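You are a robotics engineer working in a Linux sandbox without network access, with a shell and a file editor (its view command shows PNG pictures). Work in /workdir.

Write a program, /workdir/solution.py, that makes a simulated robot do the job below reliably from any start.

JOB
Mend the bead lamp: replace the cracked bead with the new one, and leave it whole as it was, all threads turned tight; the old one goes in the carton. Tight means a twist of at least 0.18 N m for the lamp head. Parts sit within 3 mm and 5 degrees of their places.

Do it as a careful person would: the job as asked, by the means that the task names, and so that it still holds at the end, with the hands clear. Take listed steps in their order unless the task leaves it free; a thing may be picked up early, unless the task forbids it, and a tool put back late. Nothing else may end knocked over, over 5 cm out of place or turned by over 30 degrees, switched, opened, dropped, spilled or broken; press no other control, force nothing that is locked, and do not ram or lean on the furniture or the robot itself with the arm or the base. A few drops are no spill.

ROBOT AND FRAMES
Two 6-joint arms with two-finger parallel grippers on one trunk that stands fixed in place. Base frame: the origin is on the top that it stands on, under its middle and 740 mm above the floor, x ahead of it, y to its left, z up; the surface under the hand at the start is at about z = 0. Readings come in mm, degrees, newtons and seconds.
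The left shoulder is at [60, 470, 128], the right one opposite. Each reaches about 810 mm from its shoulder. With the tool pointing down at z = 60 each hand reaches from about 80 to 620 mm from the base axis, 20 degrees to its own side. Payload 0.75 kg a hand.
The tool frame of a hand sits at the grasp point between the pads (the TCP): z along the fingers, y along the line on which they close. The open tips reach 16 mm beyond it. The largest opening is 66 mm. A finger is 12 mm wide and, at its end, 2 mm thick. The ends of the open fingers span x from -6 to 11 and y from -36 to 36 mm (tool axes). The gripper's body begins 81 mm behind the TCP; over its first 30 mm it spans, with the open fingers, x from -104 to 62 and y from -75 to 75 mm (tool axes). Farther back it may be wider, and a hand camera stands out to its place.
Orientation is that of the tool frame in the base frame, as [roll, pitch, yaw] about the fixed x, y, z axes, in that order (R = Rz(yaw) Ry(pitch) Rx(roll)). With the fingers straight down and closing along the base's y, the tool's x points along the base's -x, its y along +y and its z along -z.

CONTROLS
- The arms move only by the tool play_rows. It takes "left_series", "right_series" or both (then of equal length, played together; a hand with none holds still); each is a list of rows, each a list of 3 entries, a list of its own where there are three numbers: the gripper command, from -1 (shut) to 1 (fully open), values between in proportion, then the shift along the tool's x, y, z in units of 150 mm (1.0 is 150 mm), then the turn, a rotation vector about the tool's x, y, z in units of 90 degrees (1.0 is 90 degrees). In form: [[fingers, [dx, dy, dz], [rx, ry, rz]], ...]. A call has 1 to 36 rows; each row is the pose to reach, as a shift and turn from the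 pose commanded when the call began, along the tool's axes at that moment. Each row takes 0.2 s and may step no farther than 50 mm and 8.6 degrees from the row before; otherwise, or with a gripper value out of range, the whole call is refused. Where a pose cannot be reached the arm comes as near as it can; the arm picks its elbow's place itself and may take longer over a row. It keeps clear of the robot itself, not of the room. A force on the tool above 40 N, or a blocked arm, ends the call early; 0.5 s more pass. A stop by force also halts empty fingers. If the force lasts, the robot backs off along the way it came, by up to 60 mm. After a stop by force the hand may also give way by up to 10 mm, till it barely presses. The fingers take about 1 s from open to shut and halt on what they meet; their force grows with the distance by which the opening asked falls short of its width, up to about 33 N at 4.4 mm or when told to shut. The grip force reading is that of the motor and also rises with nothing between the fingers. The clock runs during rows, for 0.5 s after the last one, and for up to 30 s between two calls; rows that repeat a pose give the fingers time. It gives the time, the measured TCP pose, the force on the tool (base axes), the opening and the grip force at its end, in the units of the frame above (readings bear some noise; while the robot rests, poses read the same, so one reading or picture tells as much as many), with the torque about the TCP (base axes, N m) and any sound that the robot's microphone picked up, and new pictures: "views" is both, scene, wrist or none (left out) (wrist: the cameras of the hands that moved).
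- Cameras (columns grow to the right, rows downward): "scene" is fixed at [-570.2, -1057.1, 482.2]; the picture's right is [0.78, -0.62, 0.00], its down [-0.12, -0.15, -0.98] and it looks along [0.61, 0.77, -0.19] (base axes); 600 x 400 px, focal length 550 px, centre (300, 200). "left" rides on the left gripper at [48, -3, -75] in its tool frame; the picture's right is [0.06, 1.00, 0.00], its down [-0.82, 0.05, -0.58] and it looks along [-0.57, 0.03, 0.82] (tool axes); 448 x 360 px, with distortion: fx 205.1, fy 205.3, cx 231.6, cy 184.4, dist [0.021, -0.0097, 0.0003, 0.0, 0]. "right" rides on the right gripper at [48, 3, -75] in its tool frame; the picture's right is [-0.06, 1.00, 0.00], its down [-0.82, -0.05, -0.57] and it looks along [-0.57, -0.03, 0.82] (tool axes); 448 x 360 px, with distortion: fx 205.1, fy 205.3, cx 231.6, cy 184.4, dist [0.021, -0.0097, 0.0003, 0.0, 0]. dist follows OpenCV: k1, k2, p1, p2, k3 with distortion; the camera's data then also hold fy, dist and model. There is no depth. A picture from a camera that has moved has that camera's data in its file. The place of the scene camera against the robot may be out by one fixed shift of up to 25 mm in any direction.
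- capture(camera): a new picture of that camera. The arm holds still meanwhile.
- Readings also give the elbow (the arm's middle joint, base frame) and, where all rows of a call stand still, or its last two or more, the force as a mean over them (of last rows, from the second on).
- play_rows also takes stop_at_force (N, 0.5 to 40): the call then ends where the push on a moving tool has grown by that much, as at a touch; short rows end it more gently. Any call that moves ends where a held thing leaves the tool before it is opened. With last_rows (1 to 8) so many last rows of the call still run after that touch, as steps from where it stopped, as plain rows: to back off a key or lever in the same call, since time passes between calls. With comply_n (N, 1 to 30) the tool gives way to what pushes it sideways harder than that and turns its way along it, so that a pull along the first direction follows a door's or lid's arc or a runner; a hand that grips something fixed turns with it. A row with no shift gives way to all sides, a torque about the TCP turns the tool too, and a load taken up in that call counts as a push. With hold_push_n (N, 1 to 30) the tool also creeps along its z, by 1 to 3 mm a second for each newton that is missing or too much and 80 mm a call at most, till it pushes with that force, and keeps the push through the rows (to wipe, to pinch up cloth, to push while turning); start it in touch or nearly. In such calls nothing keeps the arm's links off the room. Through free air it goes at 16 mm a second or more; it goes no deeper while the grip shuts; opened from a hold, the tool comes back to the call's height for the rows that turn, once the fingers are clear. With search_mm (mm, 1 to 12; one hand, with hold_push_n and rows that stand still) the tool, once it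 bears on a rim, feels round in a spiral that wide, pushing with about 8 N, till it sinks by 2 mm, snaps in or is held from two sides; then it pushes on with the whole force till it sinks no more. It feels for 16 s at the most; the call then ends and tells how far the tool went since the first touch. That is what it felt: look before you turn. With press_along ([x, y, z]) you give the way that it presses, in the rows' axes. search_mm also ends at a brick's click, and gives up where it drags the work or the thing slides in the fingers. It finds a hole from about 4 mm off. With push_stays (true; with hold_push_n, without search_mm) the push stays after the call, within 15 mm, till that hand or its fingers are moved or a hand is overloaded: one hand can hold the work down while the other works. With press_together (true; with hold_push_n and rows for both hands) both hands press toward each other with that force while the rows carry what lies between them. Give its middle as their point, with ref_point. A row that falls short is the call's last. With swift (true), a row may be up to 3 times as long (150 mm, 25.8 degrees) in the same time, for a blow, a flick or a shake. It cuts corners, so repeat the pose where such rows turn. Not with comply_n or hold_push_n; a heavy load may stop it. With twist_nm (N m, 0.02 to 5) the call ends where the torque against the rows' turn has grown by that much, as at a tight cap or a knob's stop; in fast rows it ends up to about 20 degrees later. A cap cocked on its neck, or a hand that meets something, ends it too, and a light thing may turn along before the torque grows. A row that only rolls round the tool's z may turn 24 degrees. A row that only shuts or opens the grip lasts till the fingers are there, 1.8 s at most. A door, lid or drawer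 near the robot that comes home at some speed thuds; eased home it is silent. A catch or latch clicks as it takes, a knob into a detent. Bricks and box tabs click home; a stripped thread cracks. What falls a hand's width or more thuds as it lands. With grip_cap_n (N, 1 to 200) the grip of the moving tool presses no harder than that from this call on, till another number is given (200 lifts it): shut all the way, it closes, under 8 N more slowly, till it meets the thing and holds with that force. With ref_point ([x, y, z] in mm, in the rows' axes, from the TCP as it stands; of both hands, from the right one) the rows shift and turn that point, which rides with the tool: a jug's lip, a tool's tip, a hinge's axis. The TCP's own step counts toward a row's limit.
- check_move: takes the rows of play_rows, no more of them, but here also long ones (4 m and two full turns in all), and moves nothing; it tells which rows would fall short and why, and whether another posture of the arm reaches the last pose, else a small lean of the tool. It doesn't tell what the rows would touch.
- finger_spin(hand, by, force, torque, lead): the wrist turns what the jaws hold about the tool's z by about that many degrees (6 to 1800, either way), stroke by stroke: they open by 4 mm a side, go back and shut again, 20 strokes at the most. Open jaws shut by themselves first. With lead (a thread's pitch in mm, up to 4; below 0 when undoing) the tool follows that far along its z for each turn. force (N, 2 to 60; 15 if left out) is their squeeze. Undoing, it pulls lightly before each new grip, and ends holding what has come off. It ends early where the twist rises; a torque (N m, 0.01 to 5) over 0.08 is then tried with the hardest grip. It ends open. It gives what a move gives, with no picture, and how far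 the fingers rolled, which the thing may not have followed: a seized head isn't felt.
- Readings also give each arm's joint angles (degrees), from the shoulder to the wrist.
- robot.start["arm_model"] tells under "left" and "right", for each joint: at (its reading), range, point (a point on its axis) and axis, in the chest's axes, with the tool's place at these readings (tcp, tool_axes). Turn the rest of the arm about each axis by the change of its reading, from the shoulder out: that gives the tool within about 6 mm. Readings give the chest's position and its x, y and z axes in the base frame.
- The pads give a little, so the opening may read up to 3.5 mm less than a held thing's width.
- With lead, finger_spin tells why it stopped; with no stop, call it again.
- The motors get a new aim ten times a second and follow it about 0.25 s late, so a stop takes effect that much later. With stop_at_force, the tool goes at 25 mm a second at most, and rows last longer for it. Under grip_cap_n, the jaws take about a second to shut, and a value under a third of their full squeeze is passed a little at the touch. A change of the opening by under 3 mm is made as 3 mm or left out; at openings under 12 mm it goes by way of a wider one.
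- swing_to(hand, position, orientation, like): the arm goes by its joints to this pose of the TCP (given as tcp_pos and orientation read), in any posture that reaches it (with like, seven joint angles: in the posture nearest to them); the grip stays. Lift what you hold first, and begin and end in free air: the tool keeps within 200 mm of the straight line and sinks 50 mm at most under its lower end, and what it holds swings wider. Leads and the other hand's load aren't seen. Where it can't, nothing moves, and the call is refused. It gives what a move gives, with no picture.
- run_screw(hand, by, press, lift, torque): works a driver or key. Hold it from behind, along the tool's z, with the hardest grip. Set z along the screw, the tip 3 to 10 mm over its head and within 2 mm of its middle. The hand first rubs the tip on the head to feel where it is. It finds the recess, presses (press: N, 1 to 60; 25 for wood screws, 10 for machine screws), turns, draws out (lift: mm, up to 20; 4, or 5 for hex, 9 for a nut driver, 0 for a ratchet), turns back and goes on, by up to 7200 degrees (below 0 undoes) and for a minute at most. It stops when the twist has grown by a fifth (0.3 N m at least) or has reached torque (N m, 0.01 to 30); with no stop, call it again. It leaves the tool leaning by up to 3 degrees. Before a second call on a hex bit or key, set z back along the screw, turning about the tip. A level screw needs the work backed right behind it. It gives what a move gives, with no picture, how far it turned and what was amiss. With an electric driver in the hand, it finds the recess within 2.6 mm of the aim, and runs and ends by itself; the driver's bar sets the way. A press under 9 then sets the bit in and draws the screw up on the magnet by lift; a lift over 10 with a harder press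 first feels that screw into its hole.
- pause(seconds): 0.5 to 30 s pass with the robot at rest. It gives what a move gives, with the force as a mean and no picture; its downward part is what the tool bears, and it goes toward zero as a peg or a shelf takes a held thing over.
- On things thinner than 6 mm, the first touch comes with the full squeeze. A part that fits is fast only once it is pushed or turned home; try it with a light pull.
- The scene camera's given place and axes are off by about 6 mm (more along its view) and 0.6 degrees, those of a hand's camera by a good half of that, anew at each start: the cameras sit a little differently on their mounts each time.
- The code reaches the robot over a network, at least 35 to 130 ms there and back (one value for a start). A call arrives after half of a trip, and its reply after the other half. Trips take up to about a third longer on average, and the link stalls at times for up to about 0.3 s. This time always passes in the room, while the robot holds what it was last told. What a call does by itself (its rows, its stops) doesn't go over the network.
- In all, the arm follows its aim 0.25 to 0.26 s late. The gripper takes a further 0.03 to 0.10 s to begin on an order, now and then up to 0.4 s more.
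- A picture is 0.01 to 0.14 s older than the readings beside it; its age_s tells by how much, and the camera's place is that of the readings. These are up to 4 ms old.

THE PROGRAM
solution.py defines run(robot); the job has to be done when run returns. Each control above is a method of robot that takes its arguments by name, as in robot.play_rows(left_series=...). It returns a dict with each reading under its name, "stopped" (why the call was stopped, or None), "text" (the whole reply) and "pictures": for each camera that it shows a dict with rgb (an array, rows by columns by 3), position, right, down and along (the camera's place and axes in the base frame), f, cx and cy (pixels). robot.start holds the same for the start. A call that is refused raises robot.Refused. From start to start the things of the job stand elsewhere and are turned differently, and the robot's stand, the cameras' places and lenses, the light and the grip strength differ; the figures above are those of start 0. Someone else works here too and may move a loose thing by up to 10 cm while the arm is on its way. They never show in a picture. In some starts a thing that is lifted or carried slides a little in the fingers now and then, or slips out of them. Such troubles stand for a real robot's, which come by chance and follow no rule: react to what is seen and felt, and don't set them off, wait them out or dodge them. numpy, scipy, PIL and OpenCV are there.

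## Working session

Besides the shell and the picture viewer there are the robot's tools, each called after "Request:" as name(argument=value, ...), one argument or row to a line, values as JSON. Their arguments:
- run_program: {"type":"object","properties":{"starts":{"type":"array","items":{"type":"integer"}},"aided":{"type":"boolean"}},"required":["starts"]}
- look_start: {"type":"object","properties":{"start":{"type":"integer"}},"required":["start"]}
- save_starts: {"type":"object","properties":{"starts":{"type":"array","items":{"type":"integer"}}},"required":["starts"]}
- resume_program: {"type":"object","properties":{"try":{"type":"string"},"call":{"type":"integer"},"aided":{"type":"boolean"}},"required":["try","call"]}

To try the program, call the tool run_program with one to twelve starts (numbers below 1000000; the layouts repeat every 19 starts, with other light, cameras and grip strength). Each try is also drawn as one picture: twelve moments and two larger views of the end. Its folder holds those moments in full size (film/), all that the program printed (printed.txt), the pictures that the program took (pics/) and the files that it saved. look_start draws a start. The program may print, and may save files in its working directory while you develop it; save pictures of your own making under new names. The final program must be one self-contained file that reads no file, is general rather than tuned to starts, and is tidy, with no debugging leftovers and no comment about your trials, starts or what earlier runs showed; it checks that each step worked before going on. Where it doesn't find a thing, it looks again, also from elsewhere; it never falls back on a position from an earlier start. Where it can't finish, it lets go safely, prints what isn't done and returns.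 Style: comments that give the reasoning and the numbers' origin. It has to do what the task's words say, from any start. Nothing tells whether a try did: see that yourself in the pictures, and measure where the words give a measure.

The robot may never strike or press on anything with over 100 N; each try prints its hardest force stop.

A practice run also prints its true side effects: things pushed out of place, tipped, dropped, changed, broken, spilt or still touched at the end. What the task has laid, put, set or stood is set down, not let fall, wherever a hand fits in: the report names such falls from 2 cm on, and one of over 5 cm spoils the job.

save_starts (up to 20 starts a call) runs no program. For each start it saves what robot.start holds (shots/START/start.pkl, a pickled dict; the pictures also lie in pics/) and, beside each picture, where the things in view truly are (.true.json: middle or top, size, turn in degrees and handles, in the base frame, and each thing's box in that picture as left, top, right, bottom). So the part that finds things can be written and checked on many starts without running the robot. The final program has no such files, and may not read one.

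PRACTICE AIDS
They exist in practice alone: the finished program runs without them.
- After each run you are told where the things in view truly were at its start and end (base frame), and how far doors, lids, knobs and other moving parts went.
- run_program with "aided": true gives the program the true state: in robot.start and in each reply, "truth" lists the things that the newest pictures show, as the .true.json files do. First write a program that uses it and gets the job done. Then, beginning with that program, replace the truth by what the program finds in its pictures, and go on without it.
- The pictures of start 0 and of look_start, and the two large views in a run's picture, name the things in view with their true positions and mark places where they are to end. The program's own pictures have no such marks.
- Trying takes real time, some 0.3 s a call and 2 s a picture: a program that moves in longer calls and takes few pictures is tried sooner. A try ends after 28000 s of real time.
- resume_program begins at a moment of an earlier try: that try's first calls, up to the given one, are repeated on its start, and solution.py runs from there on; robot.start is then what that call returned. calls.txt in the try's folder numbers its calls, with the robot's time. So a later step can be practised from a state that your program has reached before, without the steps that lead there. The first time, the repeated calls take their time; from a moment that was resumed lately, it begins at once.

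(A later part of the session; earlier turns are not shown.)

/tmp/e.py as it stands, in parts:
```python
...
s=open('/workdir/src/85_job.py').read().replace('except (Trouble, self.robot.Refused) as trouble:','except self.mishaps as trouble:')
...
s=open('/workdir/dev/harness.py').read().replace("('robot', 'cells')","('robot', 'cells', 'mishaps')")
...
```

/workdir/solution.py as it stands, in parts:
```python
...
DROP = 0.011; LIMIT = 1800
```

Request:
run_program(
  starts=[102,103,104,105,106,107,108,109,110,111,112,113],
  aided=true,
)

```text
start 102: the program ran to its end; ended at 680 s after 441 calls; force stops 0; side effects: lamp head was dropped, not set down; lamp disc was dropped, not set down; lamp shade was dropped, not set down; picture: runs/030_start102/film.png
truly, at the start (base frame, mm): lamp foot middle [122.0, 198.0, 85.0], turned -76.0 degrees; yellow drum middle [122.0, 198.0, 45.0], turned -76.0 degrees; bead middle [231.0, 453.0, 31.0], turned -48.0 degrees; pink disc middle [122.0, 198.0, 115.0], turned -76.0 degrees; blue spindle middle [122.0, 198.0, 141.0], turned -76.0 degrees; dome shade middle [122.0, 198.0, 208.0], turned -76.0 degrees; cracked bead middle [122.0, 198.0, 83.0], turned -76.0 degrees; scrap tray top [254.0, -21.0, 4.0], turned -51.0 degrees; leaflet middle [463.0, 436.0, 133.0], turned -82.0 degrees; scarf middle [307.0, -371.0, 25.0], its own corners [[291.0, -389.0, 6.0], [272.0, -489.0, 36.0], [252.0, -434.0, 53.0], [410.0, -254.0, 1.0]], 25% lying open; small board middle [250.0, 475.0, 4.0], turned -90.0 degrees
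truly, at the end (base frame, mm): lamp foot middle [121.0, 197.0, 85.0], turned -76.0 degrees; yellow drum middle [121.0, 197.0, 45.0], turned -76.0 degrees; bead middle [121.0, 197.0, 83.0], turned -118.0 degrees; pink disc middle [121.0, 198.0, 115.0], turned -77.0 degrees; blue spindle middle [121.0, 198.0, 141.0], turned -71.0 degrees; dome shade middle [235.0, 628.0, 36.0], turned 48.0 degrees; lamp head middle [121.0, 197.0, 186.0], turned 61.0 degrees; cracked bead middle [253.0, -22.0, 27.0], turned -68.0 degrees; scrap tray top [254.0, -21.0, 4.0], turned -51.0 degrees; scarf middle [307.0, -371.0, 25.0], its own corners [[291.0, -389.0, 6.0], [272.0, -489.0, 36.0], [252.0, -434.0, 53.0], [410.0, -254.0, 1.0]], 25% lying open; small board middle [250.0, 475.0, 4.0], turned -90.0 degrees; leaflet middle [481.0, 439.0, 133.0], turned -80.0 degrees
test drop: shade [126.0, 191.0, 349.0] [324.0, 430.9, 351.0]
Trouble: the shade slipped out of the fingers
test drop: lamp head [122.0, 198.0, 258.0] [150.2, 193.8, 261.7]
Trouble: the lamp head slipped out of the fingers
test drop: disc [123.0, 195.0, 128.0] [121.9, 196.7, 205.8]
Trouble: the disc slipped out of the fingers
test drop: disc [208.0, 601.0, 260.0] [222.0, 616.0, 127.7]
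Trouble: the disc slipped out of the fingers
Trouble: the shade slipped out of the fingers
Trouble: the shade slipped out of the fingers
Trouble: the shade slipped out of the fingers
Not done: the shade is not on the lamp
real 1120 s, cpu 29 s, clock 680, calls 441, pictures 125

start 103: the program ran to its end; ended at 560 s after 371 calls; force stops 0; side effects: none; picture: runs/030_start103/film.png
truly, at the start (base frame, mm): lamp foot middle [163.0, 69.0, 85.0], turned -109.0 degrees; yellow drum middle [163.0, 69.0, 45.0], turned -109.0 degrees; bead middle [246.0, 508.0, 23.0], turned -150.0 degrees; pink disc middle [163.0, 69.0, 115.0], turned -109.0 degrees; blue spindle middle [163.0, 69.0, 141.0], turned -109.0 degrees; dome shade middle [163.0, 69.0, 208.0], turned -109.0 degrees; cracked bead middle [163.0, 69.0, 83.0], turned -109.0 degrees; scrap tray top [253.0, -133.0, 4.0], turned -57.0 degrees; scarf middle [307.0, -471.0, 25.0], its own corners [[291.0, -489.0, 6.0], [272.0, -589.0, 36.0], [252.0, -534.0, 53.0], [410.0, -354.0, 1.0]], 25% lying open; leaflet middle [421.0, 351.0, 133.0], turned -91.0 degrees; small board middle [250.0, 375.0, 4.0], turned -90.0 degrees
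truly, at the end (base frame, mm): lamp foot middle [163.0, 70.0, 85.0], turned -108.0 degrees; yellow drum middle [163.0, 70.0, 45.0], turned -108.0 degrees; bead middle [163.0, 71.0, 83.0], turned 123.0 degrees; pink disc middle [163.0, 71.0, 115.0], turned -109.0 degrees; blue spindle middle [163.0, 70.0, 141.0], turned -104.0 degrees; dome shade middle [163.0, 71.0, 208.0], turned -116.0 degrees; cracked bead middle [249.0, -135.0, 27.0], turned -107.0 degrees; scrap tray top [253.0, -133.0, 4.0], turned -57.0 degrees; scarf middle [307.0, -471.0, 25.0], its own corners [[291.0, -489.0, 6.0], [272.0, -589.0, 36.0], [252.0, -534.0, 53.0], [410.0, -354.0, 1.0]], 25% lying open; leaflet middle [433.0, 350.0, 133.0], turned -94.0 degrees; small board middle [250.0, 375.0, 4.0], turned -90.0 degrees
test drop: shade [121.0, 248.0, 299.0] [259.3, 583.9, 225.1]
Trouble: the shade slipped out of the fingers
test drop: spindle [126.0, 278.0, 22.0] [120.3, 276.3, 87.8]
Trouble: the spindle slipped out of the fingers
The lamp is mended.
real 991 s, cpu 17 s, clock 560, calls 371, pictures 96

start 104: the program ran to its end; ended at 399 s after 243 calls; force stops 0; side effects: lamp spindle broken; picture: runs/030_start104/film.png
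truly, at the start (base frame, mm): lamp foot middle [202.0, 253.0, 85.0], turned -28.0 degrees; yellow drum middle [202.0, 253.0, 45.0], turned -28.0 degrees; bead middle [220.0, 417.0, 31.0], turned 104.0 degrees; pink disc middle [202.0, 253.0, 115.0], turned -28.0 degrees; blue spindle middle [202.0, 253.0, 141.0], turned -28.0 degrees; dome shade middle [202.0, 253.0, 208.0], turned -28.0 degrees; cracked bead middle [202.0, 253.0, 83.0], turned -28.0 degrees; scrap tray top [262.0, -53.0, 4.0], turned -117.0 degrees; scarf middle [307.0, -371.0, 25.0], its own corners [[291.0, -389.0, 6.0], [272.0, -489.0, 36.0], [252.0, -434.0, 53.0], [410.0, -254.0, 1.0]], 25% lying open; leaflet middle [477.0, 419.0, 133.0], turned -85.0 degrees; small board middle [240.0, 474.0, 4.0], turned -81.0 degrees
truly, at the end (base frame, mm): lamp foot middle [202.0, 253.0, 85.0], turned -28.0 degrees; yellow drum middle [202.0, 253.0, 45.0], turned -28.0 degrees; bead middle [220.0, 417.0, 31.0], turned 104.0 degrees; pink disc middle [202.0, 253.0, 115.0], turned -28.0 degrees; dome shade middle [187.0, 687.0, 36.0], turned 88.0 degrees; lamp head middle [312.0, 149.0, 20.0], turned -59.0 degrees; cracked bead middle [202.0, 253.0, 83.0], turned -28.0 degrees; scarf middle [307.0, -371.0, 25.0], its own corners [[291.0, -389.0, 6.0], [272.0, -489.0, 36.0], [252.0, -434.0, 53.0], [410.0, -254.0, 1.0]], 25% lying open; small board middle [240.0, 474.0, 4.0], turned -81.0 degrees; leaflet middle [477.0, 419.0, 133.0], turned -85.0 degrees
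test drop: lamp head [202.0, 246.0, 214.0] [284.4, 112.8, 200.2]
Trouble: the lamp head slipped out of the fingers
Trouble: the spindle slipped out of the fingers
Trouble: the spindle was not found
Trouble: the spindle was not found
Trouble: the spindle was not found
Trouble: the spindle was not found
Not done: the new bead is not on the lamp; the spindle is not on the lamp; the lamp head is not on the lamp; the shade is not on the lamp; the cracked bead is not in the carton
real 607 s, cpu 16 s, clock 399, calls 243, pictures 91

start 105: the program ran to its end; ended at 644 s after 426 calls; force stops 0; side effects: lamp disc was dropped, not set down; lamp shade was dropped, not set down; picture: runs/030_start105/film.png
truly, at the start (base frame, mm): lamp foot middle [111.0, 202.0, 85.0], turned -156.0 degrees; yellow drum middle [111.0, 202.0, 45.0], turned -156.0 degrees; bead middle [300.0, 407.0, 31.0], turned 69.0 degrees; pink disc middle [111.0, 202.0, 115.0], turned -156.0 degrees; blue spindle middle [111.0, 202.0, 141.0], turned -156.0 degrees; dome shade middle [111.0, 202.0, 208.0], turned -156.0 degrees; cracked bead middle [111.0, 202.0, 83.0], turned -156.0 degrees; scrap tray top [263.0, -90.0, 4.0], turned -82.0 degrees; leaflet middle [470.0, 349.0, 133.0], turned -97.0 degrees; scarf middle [307.0, -471.0, 25.0], its own corners [[291.0, -489.0, 6.0], [272.0, -589.0, 36.0], [252.0, -534.0, 53.0], [410.0, -354.0, 1.0]], 25% lying open; small board middle [255.0, 383.0, 4.0], turned -95.0 degrees
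truly, at the end (base frame, mm): lamp foot middle [110.0, 198.0, 85.0], turned -152.0 degrees; yellow drum middle [110.0, 198.0, 45.0], turned -152.0 degrees; bead middle [110.0, 198.0, 83.0], turned 1.0 degrees; pink disc middle [109.0, 199.0, 115.0], turned -153.0 degrees; blue spindle middle [110.0, 199.0, 141.0], turned -160.0 degrees; dome shade middle [109.0, 199.0, 208.0], turned -177.0 degrees; cracked bead middle [266.0, -92.0, 27.0], turned -143.0 degrees; scrap tray top [263.0, -91.0, 4.0], turned -82.0 degrees; scarf middle [307.0, -471.0, 25.0], its own corners [[291.0, -489.0, 6.0], [272.0, -589.0, 36.0], [252.0, -534.0, 53.0], [410.0, -354.0, 1.0]], 25% lying open; small board middle [255.0, 383.0, 4.0], turned -95.0 degrees; leaflet middle [470.0, 349.0, 133.0], turned -97.0 degrees
test drop: disc [256.0, 520.0, 260.0] [268.7, 527.7, 75.9]
Trouble: the disc slipped out of the fingers
test drop: shade [173.0, 700.0, 69.0] [169.7, 701.6, 131.7]
Trouble: the shade slipped out of the fingers
test drop: shade [172.0, 698.0, 260.0] [255.9, 602.5, 274.6]
Trouble: the shade slipped out of the fingers
test drop: shade [269.0, 382.0, 327.0] [178.2, 225.8, 303.9]
Trouble: the shade slipped out of the fingers
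The lamp is mended.
real 1116 s, cpu 21 s, clock 644, calls 426, pictures 114

start 106: the program ran to its end; ended at 645 s after 408 calls; force stops 0; side effects: none; picture: runs/030_start106/film.png
truly, at the start (base frame, mm): lamp foot middle [199.0, 174.0, 85.0], turned -69.0 degrees; yellow drum middle [199.0, 174.0, 45.0], turned -69.0 degrees; bead middle [223.0, 447.0, 31.0], turned -140.0 degrees; pink disc middle [199.0, 174.0, 115.0], turned -69.0 degrees; blue spindle middle [199.0, 174.0, 141.0], turned -69.0 degrees; dome shade middle [199.0, 174.0, 208.0], turned -69.0 degrees; cracked bead middle [199.0, 174.0, 83.0], turned -69.0 degrees; scrap tray top [257.0, -39.0, 4.0], turned -112.0 degrees; scarf middle [307.0, -371.0, 25.0], its own corners [[291.0, -389.0, 6.0], [272.0, -489.0, 36.0], [252.0, -434.0, 53.0], [410.0, -254.0, 1.0]], 25% lying open; small board middle [270.0, 417.0, 4.0], turned -62.0 degrees; leaflet middle [499.0, 405.0, 133.0], turned -89.0 degrees
truly, at the end (base frame, mm): lamp foot middle [200.0, 173.0, 85.0], turned -69.0 degrees; yellow drum middle [200.0, 173.0, 45.0], turned -69.0 degrees; bead middle [200.0, 173.0, 83.0], turned 162.0 degrees; pink disc middle [200.0, 173.0, 115.0], turned 43.0 degrees; blue spindle middle [200.0, 173.0, 141.0], turned -64.0 degrees; dome shade middle [200.0, 174.0, 208.0], turned -74.0 degrees; cracked bead middle [255.0, -42.0, 27.0], turned -69.0 degrees; scrap tray top [256.0, -39.0, 4.0], turned -112.0 degrees; scarf middle [307.0, -371.0, 25.0], its own corners [[291.0, -389.0, 6.0], [272.0, -489.0, 36.0], [252.0, -434.0, 53.0], [410.0, -254.0, 1.0]], 25% lying open; small board middle [270.0, 417.0, 4.0], turned -62.0 degrees; leaflet middle [499.0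, 405.0, 133.0], turned -89.0 degrees
test drop: lamp head [206.0, 179.0, 212.0] [193.4, 177.2, 261.1]
Trouble: the lamp head slipped out of the fingers
test drop: disc [401.0, 723.0, 260.0] [282.9, 178.1, 252.7]
Trouble: the disc slipped out of the fingers
test drop: disc [207.0, 180.0, 179.0] [196.6, 178.0, 129.4]
The lamp is mended.
real 1126 s, cpu 23 s, clock 645, calls 408, pictures 105

start 107: the program ran to its end; ended at 556 s after 363 calls; force stops 0; side effects: none; picture: runs/030_start107/film.png
truly, at the start (base frame, mm): lamp foot middle [179.0, 181.0, 85.0], turned -103.0 degrees; yellow drum middle [179.0, 181.0, 45.0], turned -103.0 degrees; bead middle [302.0, 445.0, 31.0], turned -92.0 degrees; pink disc middle [179.0, 181.0, 115.0], turned -103.0 degrees; blue spindle middle [179.0, 181.0, 141.0], turned -103.0 degrees; dome shade middle [179.0, 181.0, 208.0], turned -103.0 degrees; cracked bead middle [179.0, 181.0, 83.0], turned -103.0 degrees; scrap tray top [244.0, -52.0, 4.0], turned -96.0 degrees; leaflet middle [494.0, 429.0, 133.0], turned -81.0 degrees; scarf middle [307.0, -371.0, 25.0], its own corners [[291.0, -389.0, 6.0], [272.0, -489.0, 36.0], [252.0, -434.0, 53.0], [410.0, -254.0, 1.0]], 25% lying open; small board middle [260.0, 425.0, 4.0], turned -69.0 degrees
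truly, at the end (base frame, mm): lamp foot middle [179.0, 181.0, 85.0], turned -103.0 degrees; yellow drum middle [179.0, 181.0, 45.0], turned -103.0 degrees; bead middle [179.0, 181.0, 83.0], turned -150.0 degrees; pink disc middle [179.0, 182.0, 115.0], turned -106.0 degrees; blue spindle middle [179.0, 182.0, 141.0], turned -105.0 degrees; dome shade middle [179.0, 182.0, 208.0], turned -105.0 degrees; cracked bead middle [244.0, -50.0, 27.0], turned -105.0 degrees; scrap tray top [244.0, -52.0, 4.0], turned -96.0 degrees; scarf middle [307.0, -371.0, 25.0], its own corners [[291.0, -389.0, 6.0], [272.0, -489.0, 36.0], [252.0, -434.0, 53.0], [410.0, -254.0, 1.0]], 25% lying open; small board middle [260.0, 425.0, 4.0], turned -69.0 degrees; leaflet middle [494.0, 429.0, 133.0], turned -81.0 degrees
test drop: shade [163.0, 166.0, 242.0] [187.2, 171.6, 290.3]
Trouble: the shade slipped out of the fingers
Trouble: the disc slipped out of the fingers
The lamp is mended.
real 981 s, cpu 16 s, clock 556, calls 363, pictures 96

start 108: the program ran to its end; ended at 357 s after 218 calls; force stops 0; side effects: lamp head on the floor; picture: runs/030_start108/film.png
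truly, at the start (base frame, mm): lamp foot middle [192.0, 175.0, 85.0], turned -122.0 degrees; yellow drum middle [192.0, 175.0, 45.0], turned -122.0 degrees; bead middle [200.0, 457.0, 31.0], turned -51.0 degrees; pink disc middle [192.0, 175.0, 115.0], turned -122.0 degrees; blue spindle middle [192.0, 175.0, 141.0], turned -122.0 degrees; dome shade middle [192.0, 175.0, 208.0], turned -122.0 degrees; cracked bead middle [192.0, 175.0, 83.0], turned -122.0 degrees; scrap tray top [259.0, -27.0, 4.0], turned -103.0 degrees; leaflet middle [499.0, 422.0, 133.0], turned -84.0 degrees; scarf middle [307.0, -371.0, 25.0], its own corners [[291.0, -389.0, 6.0], [272.0, -489.0, 36.0], [252.0, -434.0, 53.0], [410.0, -254.0, 1.0]], 25% lying open; small board middle [239.0, 434.0, 4.0], turned -97.0 degrees
truly, at the end (base frame, mm): lamp foot middle [192.0, 175.0, 85.0], turned -122.0 degrees; yellow drum middle [192.0, 175.0, 45.0], turned -122.0 degrees; bead middle [192.0, 176.0, 83.0], turned -111.0 degrees; pink disc middle [192.0, 176.0, 115.0], turned -131.0 degrees; blue spindle middle [188.0, 280.0, 17.0], turned -19.0 degrees; dome shade middle [201.0, 670.0, 36.0], turned 1.0 degrees; lamp head middle [36.0, 710.0, -711.0], turned 80.0 degrees; cracked bead middle [257.0, -24.0, 27.0], turned -125.0 degrees; scrap tray top [259.0, -28.0, 4.0], turned -103.0 degrees; scarf middle [307.0, -371.0, 25.0], its own corners [[291.0, -389.0, 6.0], [272.0, -489.0, 36.0], [252.0, -434.0, 53.0], [410.0, -254.0, 1.0]], 25% lying open; small board middle [239.0, 434.0, 4.0], turned -97.0 degrees; leaflet middle [499.0, 422.0, 133.0], turned -84.0 degrees
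test drop: lamp head [197.0, 174.0, 216.0] [152.4, 268.6, 218.1]
Trouble: the lamp head slipped out of the fingers
test drop: spindle [158.0, 262.0, 208.0] [190.6, 276.4, 152.8]
Trouble: the spindle slipped out of the fingers
test drop: disc [315.0, 289.0, 260.0] [314.9, 293.8, 52.0]
Trouble: the disc slipped out of the fingers
Trouble: the spindle lies where the fingers cannot get at it
Trouble: the spindle lies where the fingers cannot get at it
Trouble: the spindle lies where the fingers cannot get at it
Trouble: the spindle lies where the fingers cannot get at it
Not done: the spindle is not on the lamp; the lamp head is not on the lamp; the shade is not on the lamp
real 596 s, cpu 12 s, clock 357, calls 218, pictures 61

start 109: the program ran to its end; ended at 641 s after 398 calls; force stops 0; side effects: none; picture: runs/030_start109/film.png
truly, at the start (base frame, mm): lamp foot middle [195.0, 249.0, 85.0], turned -48.0 degrees; yellow drum middle [195.0, 249.0, 45.0], turned -48.0 degrees; bead middle [270.0, 463.0, 31.0], turned -94.0 degrees; pink disc middle [195.0, 249.0, 115.0], turned -48.0 degrees; blue spindle middle [195.0, 249.0, 141.0], turned -48.0 degrees; dome shade middle [195.0, 249.0, 208.0], turned -48.0 degrees; cracked bead middle [195.0, 249.0, 83.0], turned -48.0 degrees; scrap tray top [262.0, -4.0, 4.0], turned -94.0 degrees; scarf middle [307.0, -371.0, 25.0], its own corners [[291.0, -389.0, 6.0], [272.0, -489.0, 36.0], [252.0, -434.0, 53.0], [410.0, -254.0, 1.0]], 25% lying open; leaflet middle [508.0, 421.0, 133.0], turned -82.0 degrees; small board middle [275.0, 494.0, 4.0], turned -79.0 degrees
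truly, at the end (base frame, mm): lamp foot middle [193.0, 251.0, 85.0], turned -51.0 degrees; yellow drum middle [193.0, 251.0, 45.0], turned -51.0 degrees; bead middle [193.0, 251.0, 83.0], turned -154.0 degrees; pink disc middle [193.0, 251.0, 115.0], turned -56.0 degrees; blue spindle middle [193.0, 251.0, 141.0], turned -61.0 degrees; dome shade middle [193.0, 251.0, 208.0], turned -68.0 degrees; cracked bead middle [257.0, -2.0, 27.0], turned -58.0 degrees; scrap tray top [262.0, -4.0, 4.0], turned -94.0 degrees; scarf middle [307.0, -371.0, 25.0], its own corners [[291.0, -389.0, 6.0], [272.0, -489.0, 36.0], [252.0, -434.0, 53.0], [410.0, -254.0, 1.0]], 25% lying open; small board middle [275.0, 494.0, 4.0], turned -79.0 degrees; leaflet middle [508.0, 422.0, 133.0], turned -82.0 degrees
test drop: lamp head [209.0, 259.0, 259.0] [228.4, 264.1, 264.1]
Trouble: the lamp head slipped out of the fingers
test drop: spindle [210.0, 258.0, 207.0] [241.9, 212.6, 215.0]
Trouble: the spindle slipped out of the fingers
test drop: spindle [210.0, 257.0, 146.0] [187.5, 249.4, 211.0]
Trouble: the spindle slipped out of the fingers
test drop: disc [54.0, 207.0, 259.0] [31.8, 200.9, 76.6]
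Trouble: the disc slipped out of the fingers
Trouble: the shade slipped out of the fingers
The lamp is mended.
real 1073 s, cpu 22 s, clock 641, calls 398, pictures 108

start 110: the program ran to its end; ended at 696 s after 428 calls; force stops 0; side effects: none; picture: runs/030_start110/film.png
truly, at the start (base frame, mm): lamp foot middle [232.0, 147.0, 85.0], turned -103.0 degrees; yellow drum middle [232.0, 147.0, 45.0], turned -103.0 degrees; bead middle [254.0, 477.0, 31.0], turned -177.0 degrees; pink disc middle [232.0, 147.0, 115.0], turned -103.0 degrees; blue spindle middle [232.0, 147.0, 141.0], turned -103.0 degrees; dome shade middle [232.0, 147.0, 208.0], turned -103.0 degrees; cracked bead middle [232.0, 147.0, 83.0], turned -103.0 degrees; scrap tray top [252.0, -27.0, 4.0], turned -79.0 degrees; leaflet middle [474.0, 419.0, 133.0], turned -90.0 degrees; scarf middle [307.0, -371.0, 25.0], its own corners [[291.0, -389.0, 6.0], [272.0, -489.0, 36.0], [252.0, -434.0, 53.0], [410.0, -254.0, 1.0]], 25% lying open; small board middle [238.0, 519.0, 4.0], turned -78.0 degrees
truly, at the end (base frame, mm): lamp foot middle [232.0, 147.0, 85.0], turned -103.0 degrees; yellow drum middle [232.0, 147.0, 45.0], turned -103.0 degrees; bead middle [231.0, 147.0, 83.0], turned 120.0 degrees; pink disc middle [231.0, 147.0, 115.0], turned 57.0 degrees; blue spindle middle [232.0, 148.0, 141.0], turned -106.0 degrees; lamp head middle [209.0, 348.0, 29.0], turned 47.0 degrees; cracked bead middle [247.0, -21.0, 27.0], turned -105.0 degrees; scrap tray top [252.0, -26.0, 4.0], turned -79.0 degrees; scarf middle [307.0, -371.0, 25.0], its own corners [[291.0, -389.0, 6.0], [272.0, -489.0, 36.0], [252.0, -434.0, 53.0], [410.0, -254.0, 1.0]],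 25% lying open; small board middle [238.0, 519.0, 4.0], turned -78.0 degrees; leaflet middle [474.0, 419.0, 133.0], turned -90.0 degrees
test drop: disc [242.0, 147.0, 202.0] [165.6, 276.6, 203.1]
Trouble: the disc slipped out of the fingers
test drop: cracked bead [244.0, 144.0, 96.0] [235.8, 150.2, 210.0]
Trouble: the cracked bead slipped out of the fingers
test drop: disc [176.0, 271.0, 133.0] [166.8, 276.4, 148.9]
Trouble: the disc slipped out of the fingers
test drop: lamp head [182.0, 294.0, 93.0] [163.3, 277.0, 216.9]
Trouble: the lamp head slipped out of the fingers
Trouble: the lamp head was not found
Trouble: the lamp head was not found
Trouble: the lamp head was not found
Trouble: the lamp head was not found
Not done: the lamp head is not on the lamp; the shade is not on the lamp
real 1047 s, cpu 52 s, clock 696, calls 428, pictures 137

start 111: the program ran to its end; ended at 413 s after 222 calls; force stops 0; side effects: lamp head on the floor; picture: runs/030_start111/film.png
truly, at the start (base frame, mm): lamp foot middle [174.0, 169.0, 85.0], turned -134.0 degrees; yellow drum middle [174.0, 169.0, 45.0], turned -134.0 degrees; bead middle [218.0, 354.0, 31.0], turned -12.0 degrees; pink disc middle [174.0, 169.0, 115.0], turned -134.0 degrees; blue spindle middle [174.0, 169.0, 141.0], turned -134.0 degrees; dome shade middle [174.0, 169.0, 208.0], turned -134.0 degrees; cracked bead middle [174.0, 169.0, 83.0], turned -134.0 degrees; scrap tray top [230.0, -106.0, 4.0], turned -110.0 degrees; leaflet middle [462.0, 353.0, 133.0], turned -101.0 degrees; scarf middle [307.0, -471.0, 25.0], its own corners [[291.0, -489.0, 6.0], [272.0, -589.0, 36.0], [252.0, -534.0, 53.0], [410.0, -354.0, 1.0]], 25% lying open; small board middle [248.0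, 378.0, 4.0], turned -98.0 degrees
truly, at the end (base frame, mm): lamp foot middle [174.0, 169.0, 85.0], turned -134.0 degrees; yellow drum middle [174.0, 169.0, 45.0], turned -134.0 degrees; bead middle [218.0, 354.0, 31.0], turned -12.0 degrees; pink disc middle [174.0, 169.0, 115.0], turned -134.0 degrees; blue spindle middle [174.0, 169.0, 141.0], turned -134.0 degrees; cracked bead middle [174.0, 169.0, 83.0], turned -134.0 degrees; scrap tray top [230.0, -106.0, 4.0], turned -110.0 degrees; scarf middle [307.0, -471.0, 25.0], its own corners [[291.0, -489.0, 6.0], [272.0, -589.0, 36.0], [252.0, -534.0, 53.0], [410.0, -354.0, 1.0]], 25% lying open; small board middle [248.0, 378.0, 4.0], turned -98.0 degrees; leaflet middle [462.0, 353.0, 133.0], turned -101.0 degrees
test drop: lamp head [146.0, 258.0, 215.0] [58.1, 281.2, 63.3]
Trouble: the lamp head slipped out of the fingers
Trouble: the lamp head was not found
Trouble: the lamp head was not found
Trouble: the lamp head was not found
Trouble: the lamp head was not found
Not done: the new bead is not on the lamp; the lamp head is not on the lamp; the shade is not on the lamp; the cracked bead is not in the carton
real 626 s, cpu 44 s, clock 413, calls 222, pictures 85

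start 112: the program ran to its end; ended at 620 s after 383 calls; force stops 0; side effects: none; picture: runs/030_start112/film.png
truly, at the start (base frame, mm): lamp foot middle [124.0, 165.0, 85.0], turned -34.0 degrees; yellow drum middle [124.0, 165.0, 45.0], turned -34.0 degrees; bead middle [226.0, 504.0, 31.0], turned -113.0 degrees; pink disc middle [124.0, 165.0, 115.0], turned -34.0 degrees; blue spindle middle [124.0, 165.0, 141.0], turned -34.0 degrees; dome shade middle [124.0, 165.0, 208.0], turned -34.0 degrees; cracked bead middle [124.0, 165.0, 83.0], turned -34.0 degrees; scrap tray top [249.0, -64.0, 4.0], turned -75.0 degrees; leaflet middle [507.0, 414.0, 133.0], turned -81.0 degrees; scarf middle [307.0, -371.0, 25.0], its own corners [[291.0, -389.0, 6.0], [272.0, -489.0, 36.0], [252.0, -434.0, 53.0], [410.0, -254.0, 1.0]], 25% lying open; small board middle [258.0, 507.0, 4.0], turned -90.0 degrees
truly, at the end (base frame, mm): lamp foot middle [122.0, 173.0, 85.0], turned -34.0 degrees; yellow drum middle [122.0, 174.0, 45.0], turned -34.0 degrees; bead middle [122.0, 173.0, 83.0], turned 156.0 degrees; pink disc middle [122.0, 174.0, 115.0], turned -33.0 degrees; blue spindle middle [122.0, 174.0, 141.0], turned -37.0 degrees; dome shade middle [122.0, 174.0, 208.0], turned -35.0 degrees; cracked bead middle [245.0, -63.0, 27.0], turned -27.0 degrees; scrap tray top [249.0, -65.0, 4.0], turned -75.0 degrees; scarf middle [307.0, -371.0, 25.0], its own corners [[291.0, -389.0, 6.0], [272.0, -489.0, 36.0], [252.0, -434.0, 53.0], [410.0, -254.0, 1.0]], 25% lying open; small board middle [258.0, 507.0, 4.0], turned -90.0 degrees; leaflet middle [507.0, 414.0, 133.0], turned -81.0 degrees
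test drop: lamp head [117.0, 164.0, 214.0] [119.0, 157.6, 252.4]
Trouble: the lamp head slipped out of the fingers
test drop: disc [115.0, 170.0, 261.0] [223.6, 348.7, 260.8]
Trouble: the disc slipped out of the fingers
test drop: lamp head [252.0, 235.0, 92.0] [258.3, 229.4, 177.0]
Trouble: the lamp head slipped out of the fingers
The lamp is mended.
real 1094 s, cpu 18 s, clock 620, calls 383, pictures 102

start 113: the program ran to its end; ended at 850 s after 554 calls; force stops 0; side effects: lamp spindle was dropped, not set down; picture: runs/030_start113/film.png
truly, at the start (base frame, mm): lamp foot middle [97.0, 192.0, 85.0], turned -32.0 degrees; yellow drum middle [97.0, 192.0, 45.0], turned -32.0 degrees; bead middle [235.0, 373.0, 31.0], turned -159.0 degrees; pink disc middle [97.0, 192.0, 115.0], turned -32.0 degrees; blue spindle middle [97.0, 192.0, 141.0], turned -32.0 degrees; dome shade middle [97.0, 192.0, 208.0], turned -32.0 degrees; cracked bead middle [97.0, 192.0, 83.0], turned -32.0 degrees; scrap tray top [186.0, -48.0, 4.0], turned -69.0 degrees; scarf middle [257.0, -421.0, 25.0], its own corners [[241.0, -439.0, 6.0], [222.0, -539.0, 36.0], [202.0, -484.0, 53.0], [360.0, -304.0, 1.0]], 25% lying open; leaflet middle [442.0, 383.0, 133.0], turned -85.0 degrees; small board middle [226.0, 397.0, 4.0], turned -113.0 degrees
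truly, at the end (base frame, mm): lamp foot middle [100.0, 192.0, 85.0], turned -33.0 degrees; yellow drum middle [100.0, 192.0, 45.0], turned -33.0 degrees; bead middle [100.0, 192.0, 83.0], turned 146.0 degrees; pink disc middle [100.0, 191.0, 115.0], turned -33.0 degrees; blue spindle middle [100.0, 192.0, 141.0], turned -48.0 degrees; dome shade middle [100.0, 192.0, 208.0], turned -27.0 degrees; cracked bead middle [178.0, -47.0, 27.0], turned -25.0 degrees; scrap tray top [186.0, -48.0, 4.0], turned -69.0 degrees; scarf middle [257.0, -421.0, 25.0], its own corners [[241.0, -439.0, 6.0], [222.0, -539.0, 36.0], [202.0, -484.0, 53.0], [360.0, -304.0, 1.0]], 25% lying open; leaflet middle [444.0, 383.0, 133.0], turned -85.0 degrees; small board middle [226.0, 397.0, 4.0], turned -113.0 degrees
test drop: disc [97.0, 191.0, 207.0] [94.7, 189.4, 255.9]
Trouble: the disc slipped out of the fingers
test drop: spindle [314.0, 680.0, 259.0] [365.8, 354.2, 257.4]
Trouble: the spindle slipped out of the fingers
test drop: spindle [23.0, 272.0, 260.0] [29.8, 263.9, 257.2]
Trouble: the spindle slipped out of the fingers
test drop: spindle [27.0, 269.0, 261.0] [83.3, 242.2, 256.5]
Trouble: the spindle slipped out of the fingers
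Trouble: the spindle could not be taken up the right way
The lamp is mended.
real 1424 s, cpu 30 s, clock 850, calls 554, pictures 150
```

```bash
cd /workdir && cat dev/trb.sh; dev/trb.sh 030_start104 22 14 2 | cut -c1-220
```

```text
#!/bin/bash
# trb.sh RUN [before] [after] [max]: the trace round each trouble
sed 's/travel .* -> \(.*\) q/travel \1 q/; s/, /,/g; s/  */ /g; s/\.0\([],]\)/\1/g; s/-> None //; s/the commanded pose now.*//' /workdir/runs/$1/trace.txt | grep -v "calibrate \|settle" | grep -m${4:-1} -B${2:-12} -A${3:-6} ">> recover" | cut -c1-190
[67 123] seated . lamp head [202.1,246.1,187] -> S(0.99 n187 [201.7,245.7,189.1] ax[0.005,-0.002,1]) [202,253,189] t0
[69 126] shut_on lamp head [201.7,245.7,189.1] -> True w 38.8
[70 130] turn_head -5.59 0.28 -> False turned 162.55 M -0.07 at [201.84,246.3,193.4] F [-4.3,1.2,1.6] [202,253,85] t0 -28.0 [202,253,190] t0
[73 135] seated . lamp head [202,246.2,187] -> S(1.00 n181 [201.6,246,190.3] ax[0.005,-0.004,1]) [202,253,190] t0
[76 138] shut_on lamp head [201.6,246,190.3] -> True w 39.0
[77 143] turn_head -5.59 0.28 -> False turned -156.92 M -0.03 at [202.45,245.74,193.15] F [-1.9,1.9,-0.7] [202,253,85] t0 -28.0 [202,253,191] t0
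[80 148] seated . lamp head [202.6,246,187] -> S(0.99 n177 [202.1,245.8,190.9] ax[0.003,-0.002,1]) [203,253,191] t0
[81 149] shut_on lamp head [202.1,245.8,190.9] -> True w 39.2
[81 149] >> comes_off
[82 151] slide [202.7,245.5,211.4] 12 -> True at [201.87,246.77,211.03] F [0.1,-1.1,-3.8]
[83 151] spot_lamp . -> S(0.90 n192 [202.1,245.5,1.2] ax[-0.004,0.003,1]) [202,253,85] t0
[83 151] >> lift_off
[84 152] slide [201.9,246.8,215] 14.0 -> True at [202.07,246.46,214.48] F [0.7,-0.6,-3.5]
[85 152] measure_hold -> . [-0.72,0.03,2.46] ax [0.01,-0,-1] at [201.49,246.88,212.02] [202,254,212] t0
[85 152] == step ['cracked bead','disc','spindle'] held lamp head
[85 152] >> park
[85 152] >> set_down [280,100,0] .
[85 152] TEST DROP lamp head row 25 of 30
[86 158] SOUND ['heard: thud']
[88 161] !! travel the lamp head slipped out of the fingers
[88 161] !! set_down the lamp head slipped out of the fingers
[88 161] !! park the lamp head slipped out of the fingers
[88 161] >> recover
[89 162] >> retrieve lamp head [277.5,102.2,197.6] False
[89 162] >> find lamp head
[90 164] travel [281.4,94.4,101.6] q [60,19,90,-0,72,1] at [279.78,95.34,98.58]
[91 164] spot . lamp head [277.5,102.2,28.5] least=0.45 -> S(0.95 n118 [309.9,139.7,19.6] ax[0.87,0.493,0.004]) [312,149,20] t90
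[91 164] == step ['cracked bead','disc','spindle'] held None
[91 164] >> take_off spindle
[91 164] >> straddle spindle .
[92 168] travel [203.2,244.2,200.5] q [57,-17,113,-0,84,-1] at [206.41,245.94,200.82]
[93 168] spot_lamp . -> S(0.91 n264 [202.7,245.4,0.8] ax[0.002,-0.006,1]) [202,253,85] t0
[95 171] slide [204.1,242.8,147.8] 14.0 -> True at [203.8,240.87,147.89] F [0.4,0,2.9]
[96 171] seated . spindle [203,244.4,141.8] -> S(0.97 n112 [203,244.1,141.6] ax[0.012,-0.022,1]) [202,253,141] t0
[98 174] shut_on spindle [203,244.1,141.6] -> True w 48.2
[98 174] >> lift_off
[99 177] slide [204.6,243.1,206.7] 14.0 -> True at [204.11,242.51,206.72] F [0.6,-0.9,-3.2]
[100 177] measure_hold -> . [3.03,0.04,5.47] ax [0.01,0,-1] at [202.48,245.05,201.24] [202,253,200] t0
[100 177] == step ['cracked bead','disc'] held spindle
[100 177] >> park
[100 177] >> set_down [52,184,0] .
[101 180] STOP: stopped in row 7 (left hand): the held thing left the tool; the commanded pose is now the measured one
[101 180] SOUND ['heard: crash,thud']
[102 181] !! travel the spindle slipped out of the fingers
[102 181] !! set_down the spindle slipped out of the fingers
[102 181] !! park the spindle slipped out of the fingers
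[102 181] >> recover
[103 182] >> retrieve spindle [76,187.5,195.3] False
[103 182] >> find spindle
[104 184] travel [75.7,180.5,96.3] q [87,-7,124,-0,63,0] at [76.15,180.33,95.26]
[105 184] spot . spindle [76,187.5,17] least=0.45 [-12541,2938,-60732] t61
[106 186] travel [70.4,227.8,267.3] q [88,-22,105,0,97,0] at [69.9,229.26,267.28]
[107 186] spot . spindle [76,187.5,17] least=0.45 [-12541,2938,-60732] t61
[108 188] travel [109.5,286.6,350] q [75,-27,92,0,115,-0] at [108.51,288.44,351.18]
[109 188] spot . spindle [76,187.5,17] least=0.45 -> S(0.62 n16 [377.4,-243.4,23.3] ax[0.879,0.477,0.005]) [-12541,2938,-60732] t61
[110 193] travel [338.1,-158.4,108.3] q [66,45,56,-0,36,0] at [337.79,-158.59,95.26]
[111 193] spot . spindle [76,187.5,17] [-12541,2938,-60732] t61
[114 203] travel [3,145.1,330] q [100,-13,85,0,93,0] at [1.18,145.62,328.65]
[115 203] spot . spindle [76,187.5,17] least=0.45 [-12541,2938,-60732] t61
[118 209] travel [173.2,160,330] q [70,-12,86,0,93,0] at [172.17,159.14,325.91]
[119 209] spot . spindle [76,187.5,17] least=0.45 [-12541,2938,-60732] t61
```

View /workdir/runs/030_start104/film.png

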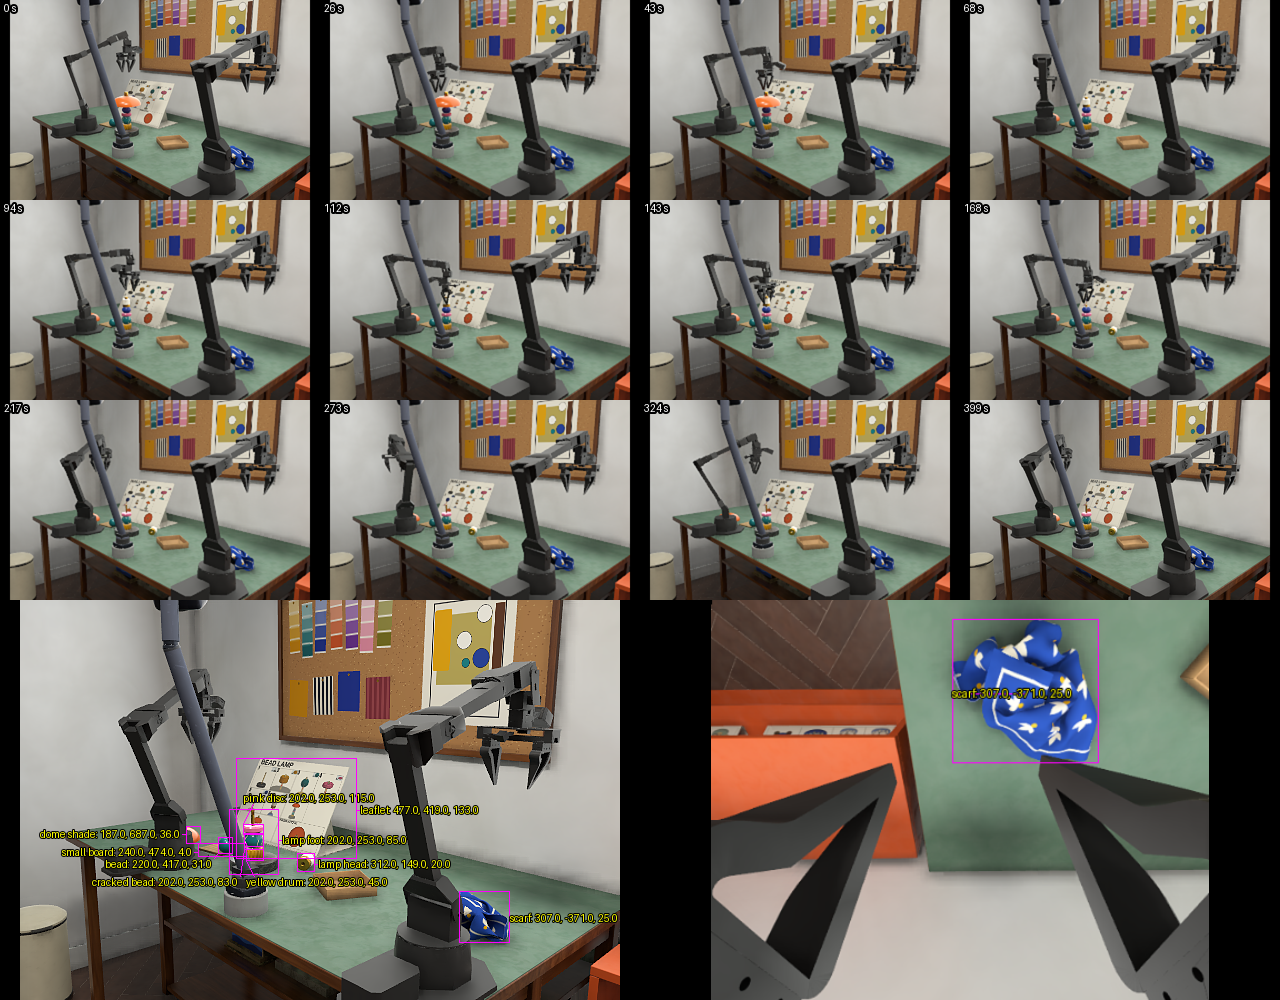

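```bash
cd /workdir && grep -l "crash" runs/*/trace.txt; cat > /tmp/s1.py <<'EOF'
import glob,re,os
tot=0;n=0
for f in sorted(glob.glob('/workdir/runs/*/trace.txt')):
    run=f.split('/')[-2]
    if int(run[:3])<10 or int(run[:3]) in range(19,29): continue
    tot+=1
    L=open(f).read().split('\n')
    for i,l in enumerate(L):
        if 'held thing left the tool' in l and 'STOP' in l:
            if any('TEST DROP' in x for x in L[max(0,i-3):i]): continue
            ctx=[x for x in L[:i] if '>> ' in x][-1]
            ret=next((x for x in L[i:] if '>> retrieve' in x),'')
            snd=[x for x in L[i-1:i+3] if 'SOUND' in x]
            nxt=next((x for x in L[i:] if (' spot ' in x or 'perched' in x or 'seated' in x) and '-> S' in x),'')
            print(run,l[:34],'|',ctx.split('>> ')[1][:28],'|',ret.split('retrieve ')[-1][:42],'|',[s.split('heard')[1] for s in snd],'|',nxt[-28:])
            n+=1
print(n,tot)
EOF
python3 /tmp/s1.py
```

```text
runs/030_start104/trace.txt
013_start20 [30 54]      STOP: stopped in row  | set_down [180.0, 700.0, 0.0] |  | [": thud']"] | 92]) [252.0, 489.0, 48.0] t9
014_start22 [311 525]      STOP: stopped in ro | pick_up shade False |  | [] | .0]) [151.0, 717.0, 36.0] t0
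014_start27 [147 258]      STOP: stopped in ro | lift_off |  | [": thud']"] | 1.0]) [162.0, 70.0, 83.0] t0
014_start45 [105 188]      STOP: stopped in ro | set_down [300.0, 200.0, 0.0] |  | [": thud']"] | 8]) [276.0, 166.0, 24.0] t90
014_start45 [118 208]      STOP: stopped in ro | lift_off |  | [] | 0]) [123.0, 198.0, 115.0] t0
014_start49 [168 288]      STOP: stopped in ro | pick_up new bead False |  | [] | .0]) [117.0, 323.0, 23.0] t0
015_start40 [114 202]      STOP: stopped in ro | straddle lamp head . | spindle [184.6, -13.8, 196.8] | [] | .0]) [195.0, -7.0, 191.0] t0
015_start40 [263 476]      STOP: stopped in ro | lift_off | spindle [184.6, -13.8, 196.8] | [] | 0]) [191.0, -12.0, 141.0] t0
015_start40 [345 612]      STOP: stopped in ro | pick_up new bead False | new bead [270.2, 235.8, 88.9] | [] | 7]) [288.0, 252.0, 26.0] t83
015_start51 [136 257]      STOP: stopped in ro | lift_off | cracked bead [197.4, 172.2, 152.2] | [] | .0]) [192.0, 175.0, 83.0] t0
016_start57 [192 324]      STOP: stopped in ro | enter | disc [243.1, 562.3, 172.1] | [] | 0]) [318.0, 562.0, 9.0] t180
016_start57 [204 342]      STOP: stopped in ro | pick_up disc False | disc [323.0, 559.6, 72.0] | [] | 9]) [315.0, 568.0, 9.0] t180
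016_start63 [89 154]      STOP: stopped in row | set_down [140.0, 260.0, 0.0] | lamp head [189.8, 152.7, 217.1] | [": thud']"] | 06]) [93.0, 276.0, 20.0] t90
016_start63 [404 664]      STOP: stopped in ro | pick_up shade False | shade [301.0, 583.5, 96.9] | [] | .0]) [297.0, 594.0, 36.0] t0
017_start66 [167 273]      STOP: stopped in ro | pick_up new bead False | new bead [226.2, 411.6, 89.7] | [] | .0]) [221.0, 421.0, 31.0] t0
017_start72 [34 62]      STOP: stopped in row  | set_down [196.0, 688.0, 0.0] | shade [200.8, 697.6, 93.4] | [": thud']"] | .0]) [200.0, 701.0, 36.0] t0
018_start76 [175 305]      STOP: stopped in ro | set_down [304.0, 748.0, 0.0] | shade [294.0, 417.2, 155.7] | [] | 98]) [288.0, 426.0, 41.0] t3
018_start83 [165 278]      STOP: stopped in ro | enter | new bead [236.0, 453.8, 181.2] | [] | ]) [230.0, 377.0, 23.0] t180
018_start83 [272 413]      STOP: stopped in ro | pick_up spindle False | spindle [155.2, 367.8, 77.2] | [] | .0]) [164.0, 362.0, 17.0] t0
018_start83 [273 413]      STOP: stopped in ro | pick_up spindle False | spindle [155.2, 367.8, 77.2] | [] | .0]) [164.0, 362.0, 17.0] t0
018_start83 [384 582]      STOP: stopped in ro | pick_up shade False | shade [269.3, 772.7, 97.8] | [] | .0]) [265.0, 769.0, 36.0] t0
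018_start84 [219 383]      STOP: stopped in ro | pick_up new bead False | new bead [241.5, 503.7, 85.6] | [] | 3]) [219.0, 543.0, 26.0] t83
018_start85 [230 377]      STOP: stopped in ro | pick_up spindle False | spindle [52.9, 181.6, 77.8] | [] | 1.0]) [49.0, 182.0, 17.0] t0
018_start85 [242 392]      STOP: stopped in ro | pick_up spindle False | spindle [48.0, 175.4, 77.3] | [] | ]) [141.0, 172.0, 22.0] t128
018_start89 [144 244]      STOP: stopped in ro | lift_off | cracked bead [198.3, 172.7, 111.9] | [] | .0]) [191.0, 175.0, 83.0] t0
029_start100 [293 461]      STOP: stopped in ro | pick_up lamp head False | lamp head [352.5, 169.2, 80.1] True | [] | 0]) [412.0, 182.0, 20.0] t90
030_start102 [194 321]      STOP: stopped in ro | pick_up shade True | shade [305.1, 365.8, 103.4] True | [] | 99]) [302.0, 362.0, 40.0] t3
030_start102 [210 339]      STOP: stopped in ro | pick_up shade True | shade [304.5, 361.7, 102.9] True | [] | 99]) [300.0, 360.0, 40.0] t3
030_start102 [438 675]      STOP: stopped in ro | find_lamp |  | [] | 
030_start104 [101 180]      STOP: stopped in ro | set_down [52.0, 184.0, 0.0]  | spindle [76.0, 187.5, 195.3] False | [": crash, thud']"] | 541.0, 2938.0, -60732.0] t61
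030_start107 [129 217]      STOP: stopped in ro | lift_off | disc [160.9, 169.8, 143.0] False | [] | 0]) [179.0, 181.0, 115.0] t0
030_start109 [356 580]      STOP: stopped in ro | find_lamp | shade [265.0, 616.7, 189.6] False | [": thud']"] | .0]) [243.0, 633.0, 36.0] t0
32 91
```

```bash
cd /workdir && grep -n "STOP\|>> \|!! " runs/030_start102/trace.txt | tail -50 | cut -c1-170
```

```text
300:[211 340] >> recover
301:[212 342] >> retrieve shade [304.5, 361.7, 102.9] True
307:[216 346] >> find shade
311:[218 350] >> fetch new bead
312:[218 350] >> fetch shade
313:[218 350] >> find shade
316:[220 350] >> pick_up shade True
325:[227 357] >> park
326:[227 357] >> set_down [304.0, 772.0, 0.0] .
333:[238 374] >> find new bead
336:[241 379] >> pick_up new bead False
345:[248 386] >> thread
346:[248 386] >> enter
365:[267 411] >> fetch disc
366:[267 411] >> find disc
369:[270 417] >> pick_up disc False
378:[277 424] >> thread
379:[277 424] >> enter
401:[299 452] >> fetch spindle
402:[299 452] >> find spindle
405:[302 456] >> pick_up spindle False
414:[309 463] >> thread
415:[309 463] >> enter
434:[328 484] >> fetch lamp head
435:[328 484] >> find lamp head
438:[330 488] >> pick_up lamp head False
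447:[338 499] >> park
448:[338 499] >> set_down [316.0, 148.0, 0.0] .
455:[346 514] >> find lamp head
458:[348 518] >> pick_up lamp head False
467:[357 532] >> park
468:[357 532] >> set_down [316.0, 148.0, 0.0] .
475:[365 546] >> find lamp head
478:[367 550] >> pick_up lamp head False
487:[374 558] >> thread
488:[374 558] >> enter
506:[390 572] >> tighten
507:[390 572] >> straddle lamp head .
527:[416 637]      STOP: stopped in row 14 (left hand): the torque grew by the amount asked; the commanded pose is now the measured one
532:[421 646]      STOP: stopped in row 9 (left hand): the torque grew by the amount asked; the commanded pose is now the measured one
536:[423 649] >> crown
539:[425 655] >> fetch shade
540:[425 655] >> find shade
543:[429 664] >> pick_up shade False
552:[436 670] >> find_lamp
553:[438 675]      STOP: stopped in row 6 (left hand): the held thing left the tool; the commanded pose is now the measured one
554:[439 676]   !! travel the shade slipped out of the fingers
555:[439 676]   !! find_lamp the shade slipped out of the fingers
556:[439 676]   !! crown the shade slipped out of the fingers
557:[440 678] >> unload
```

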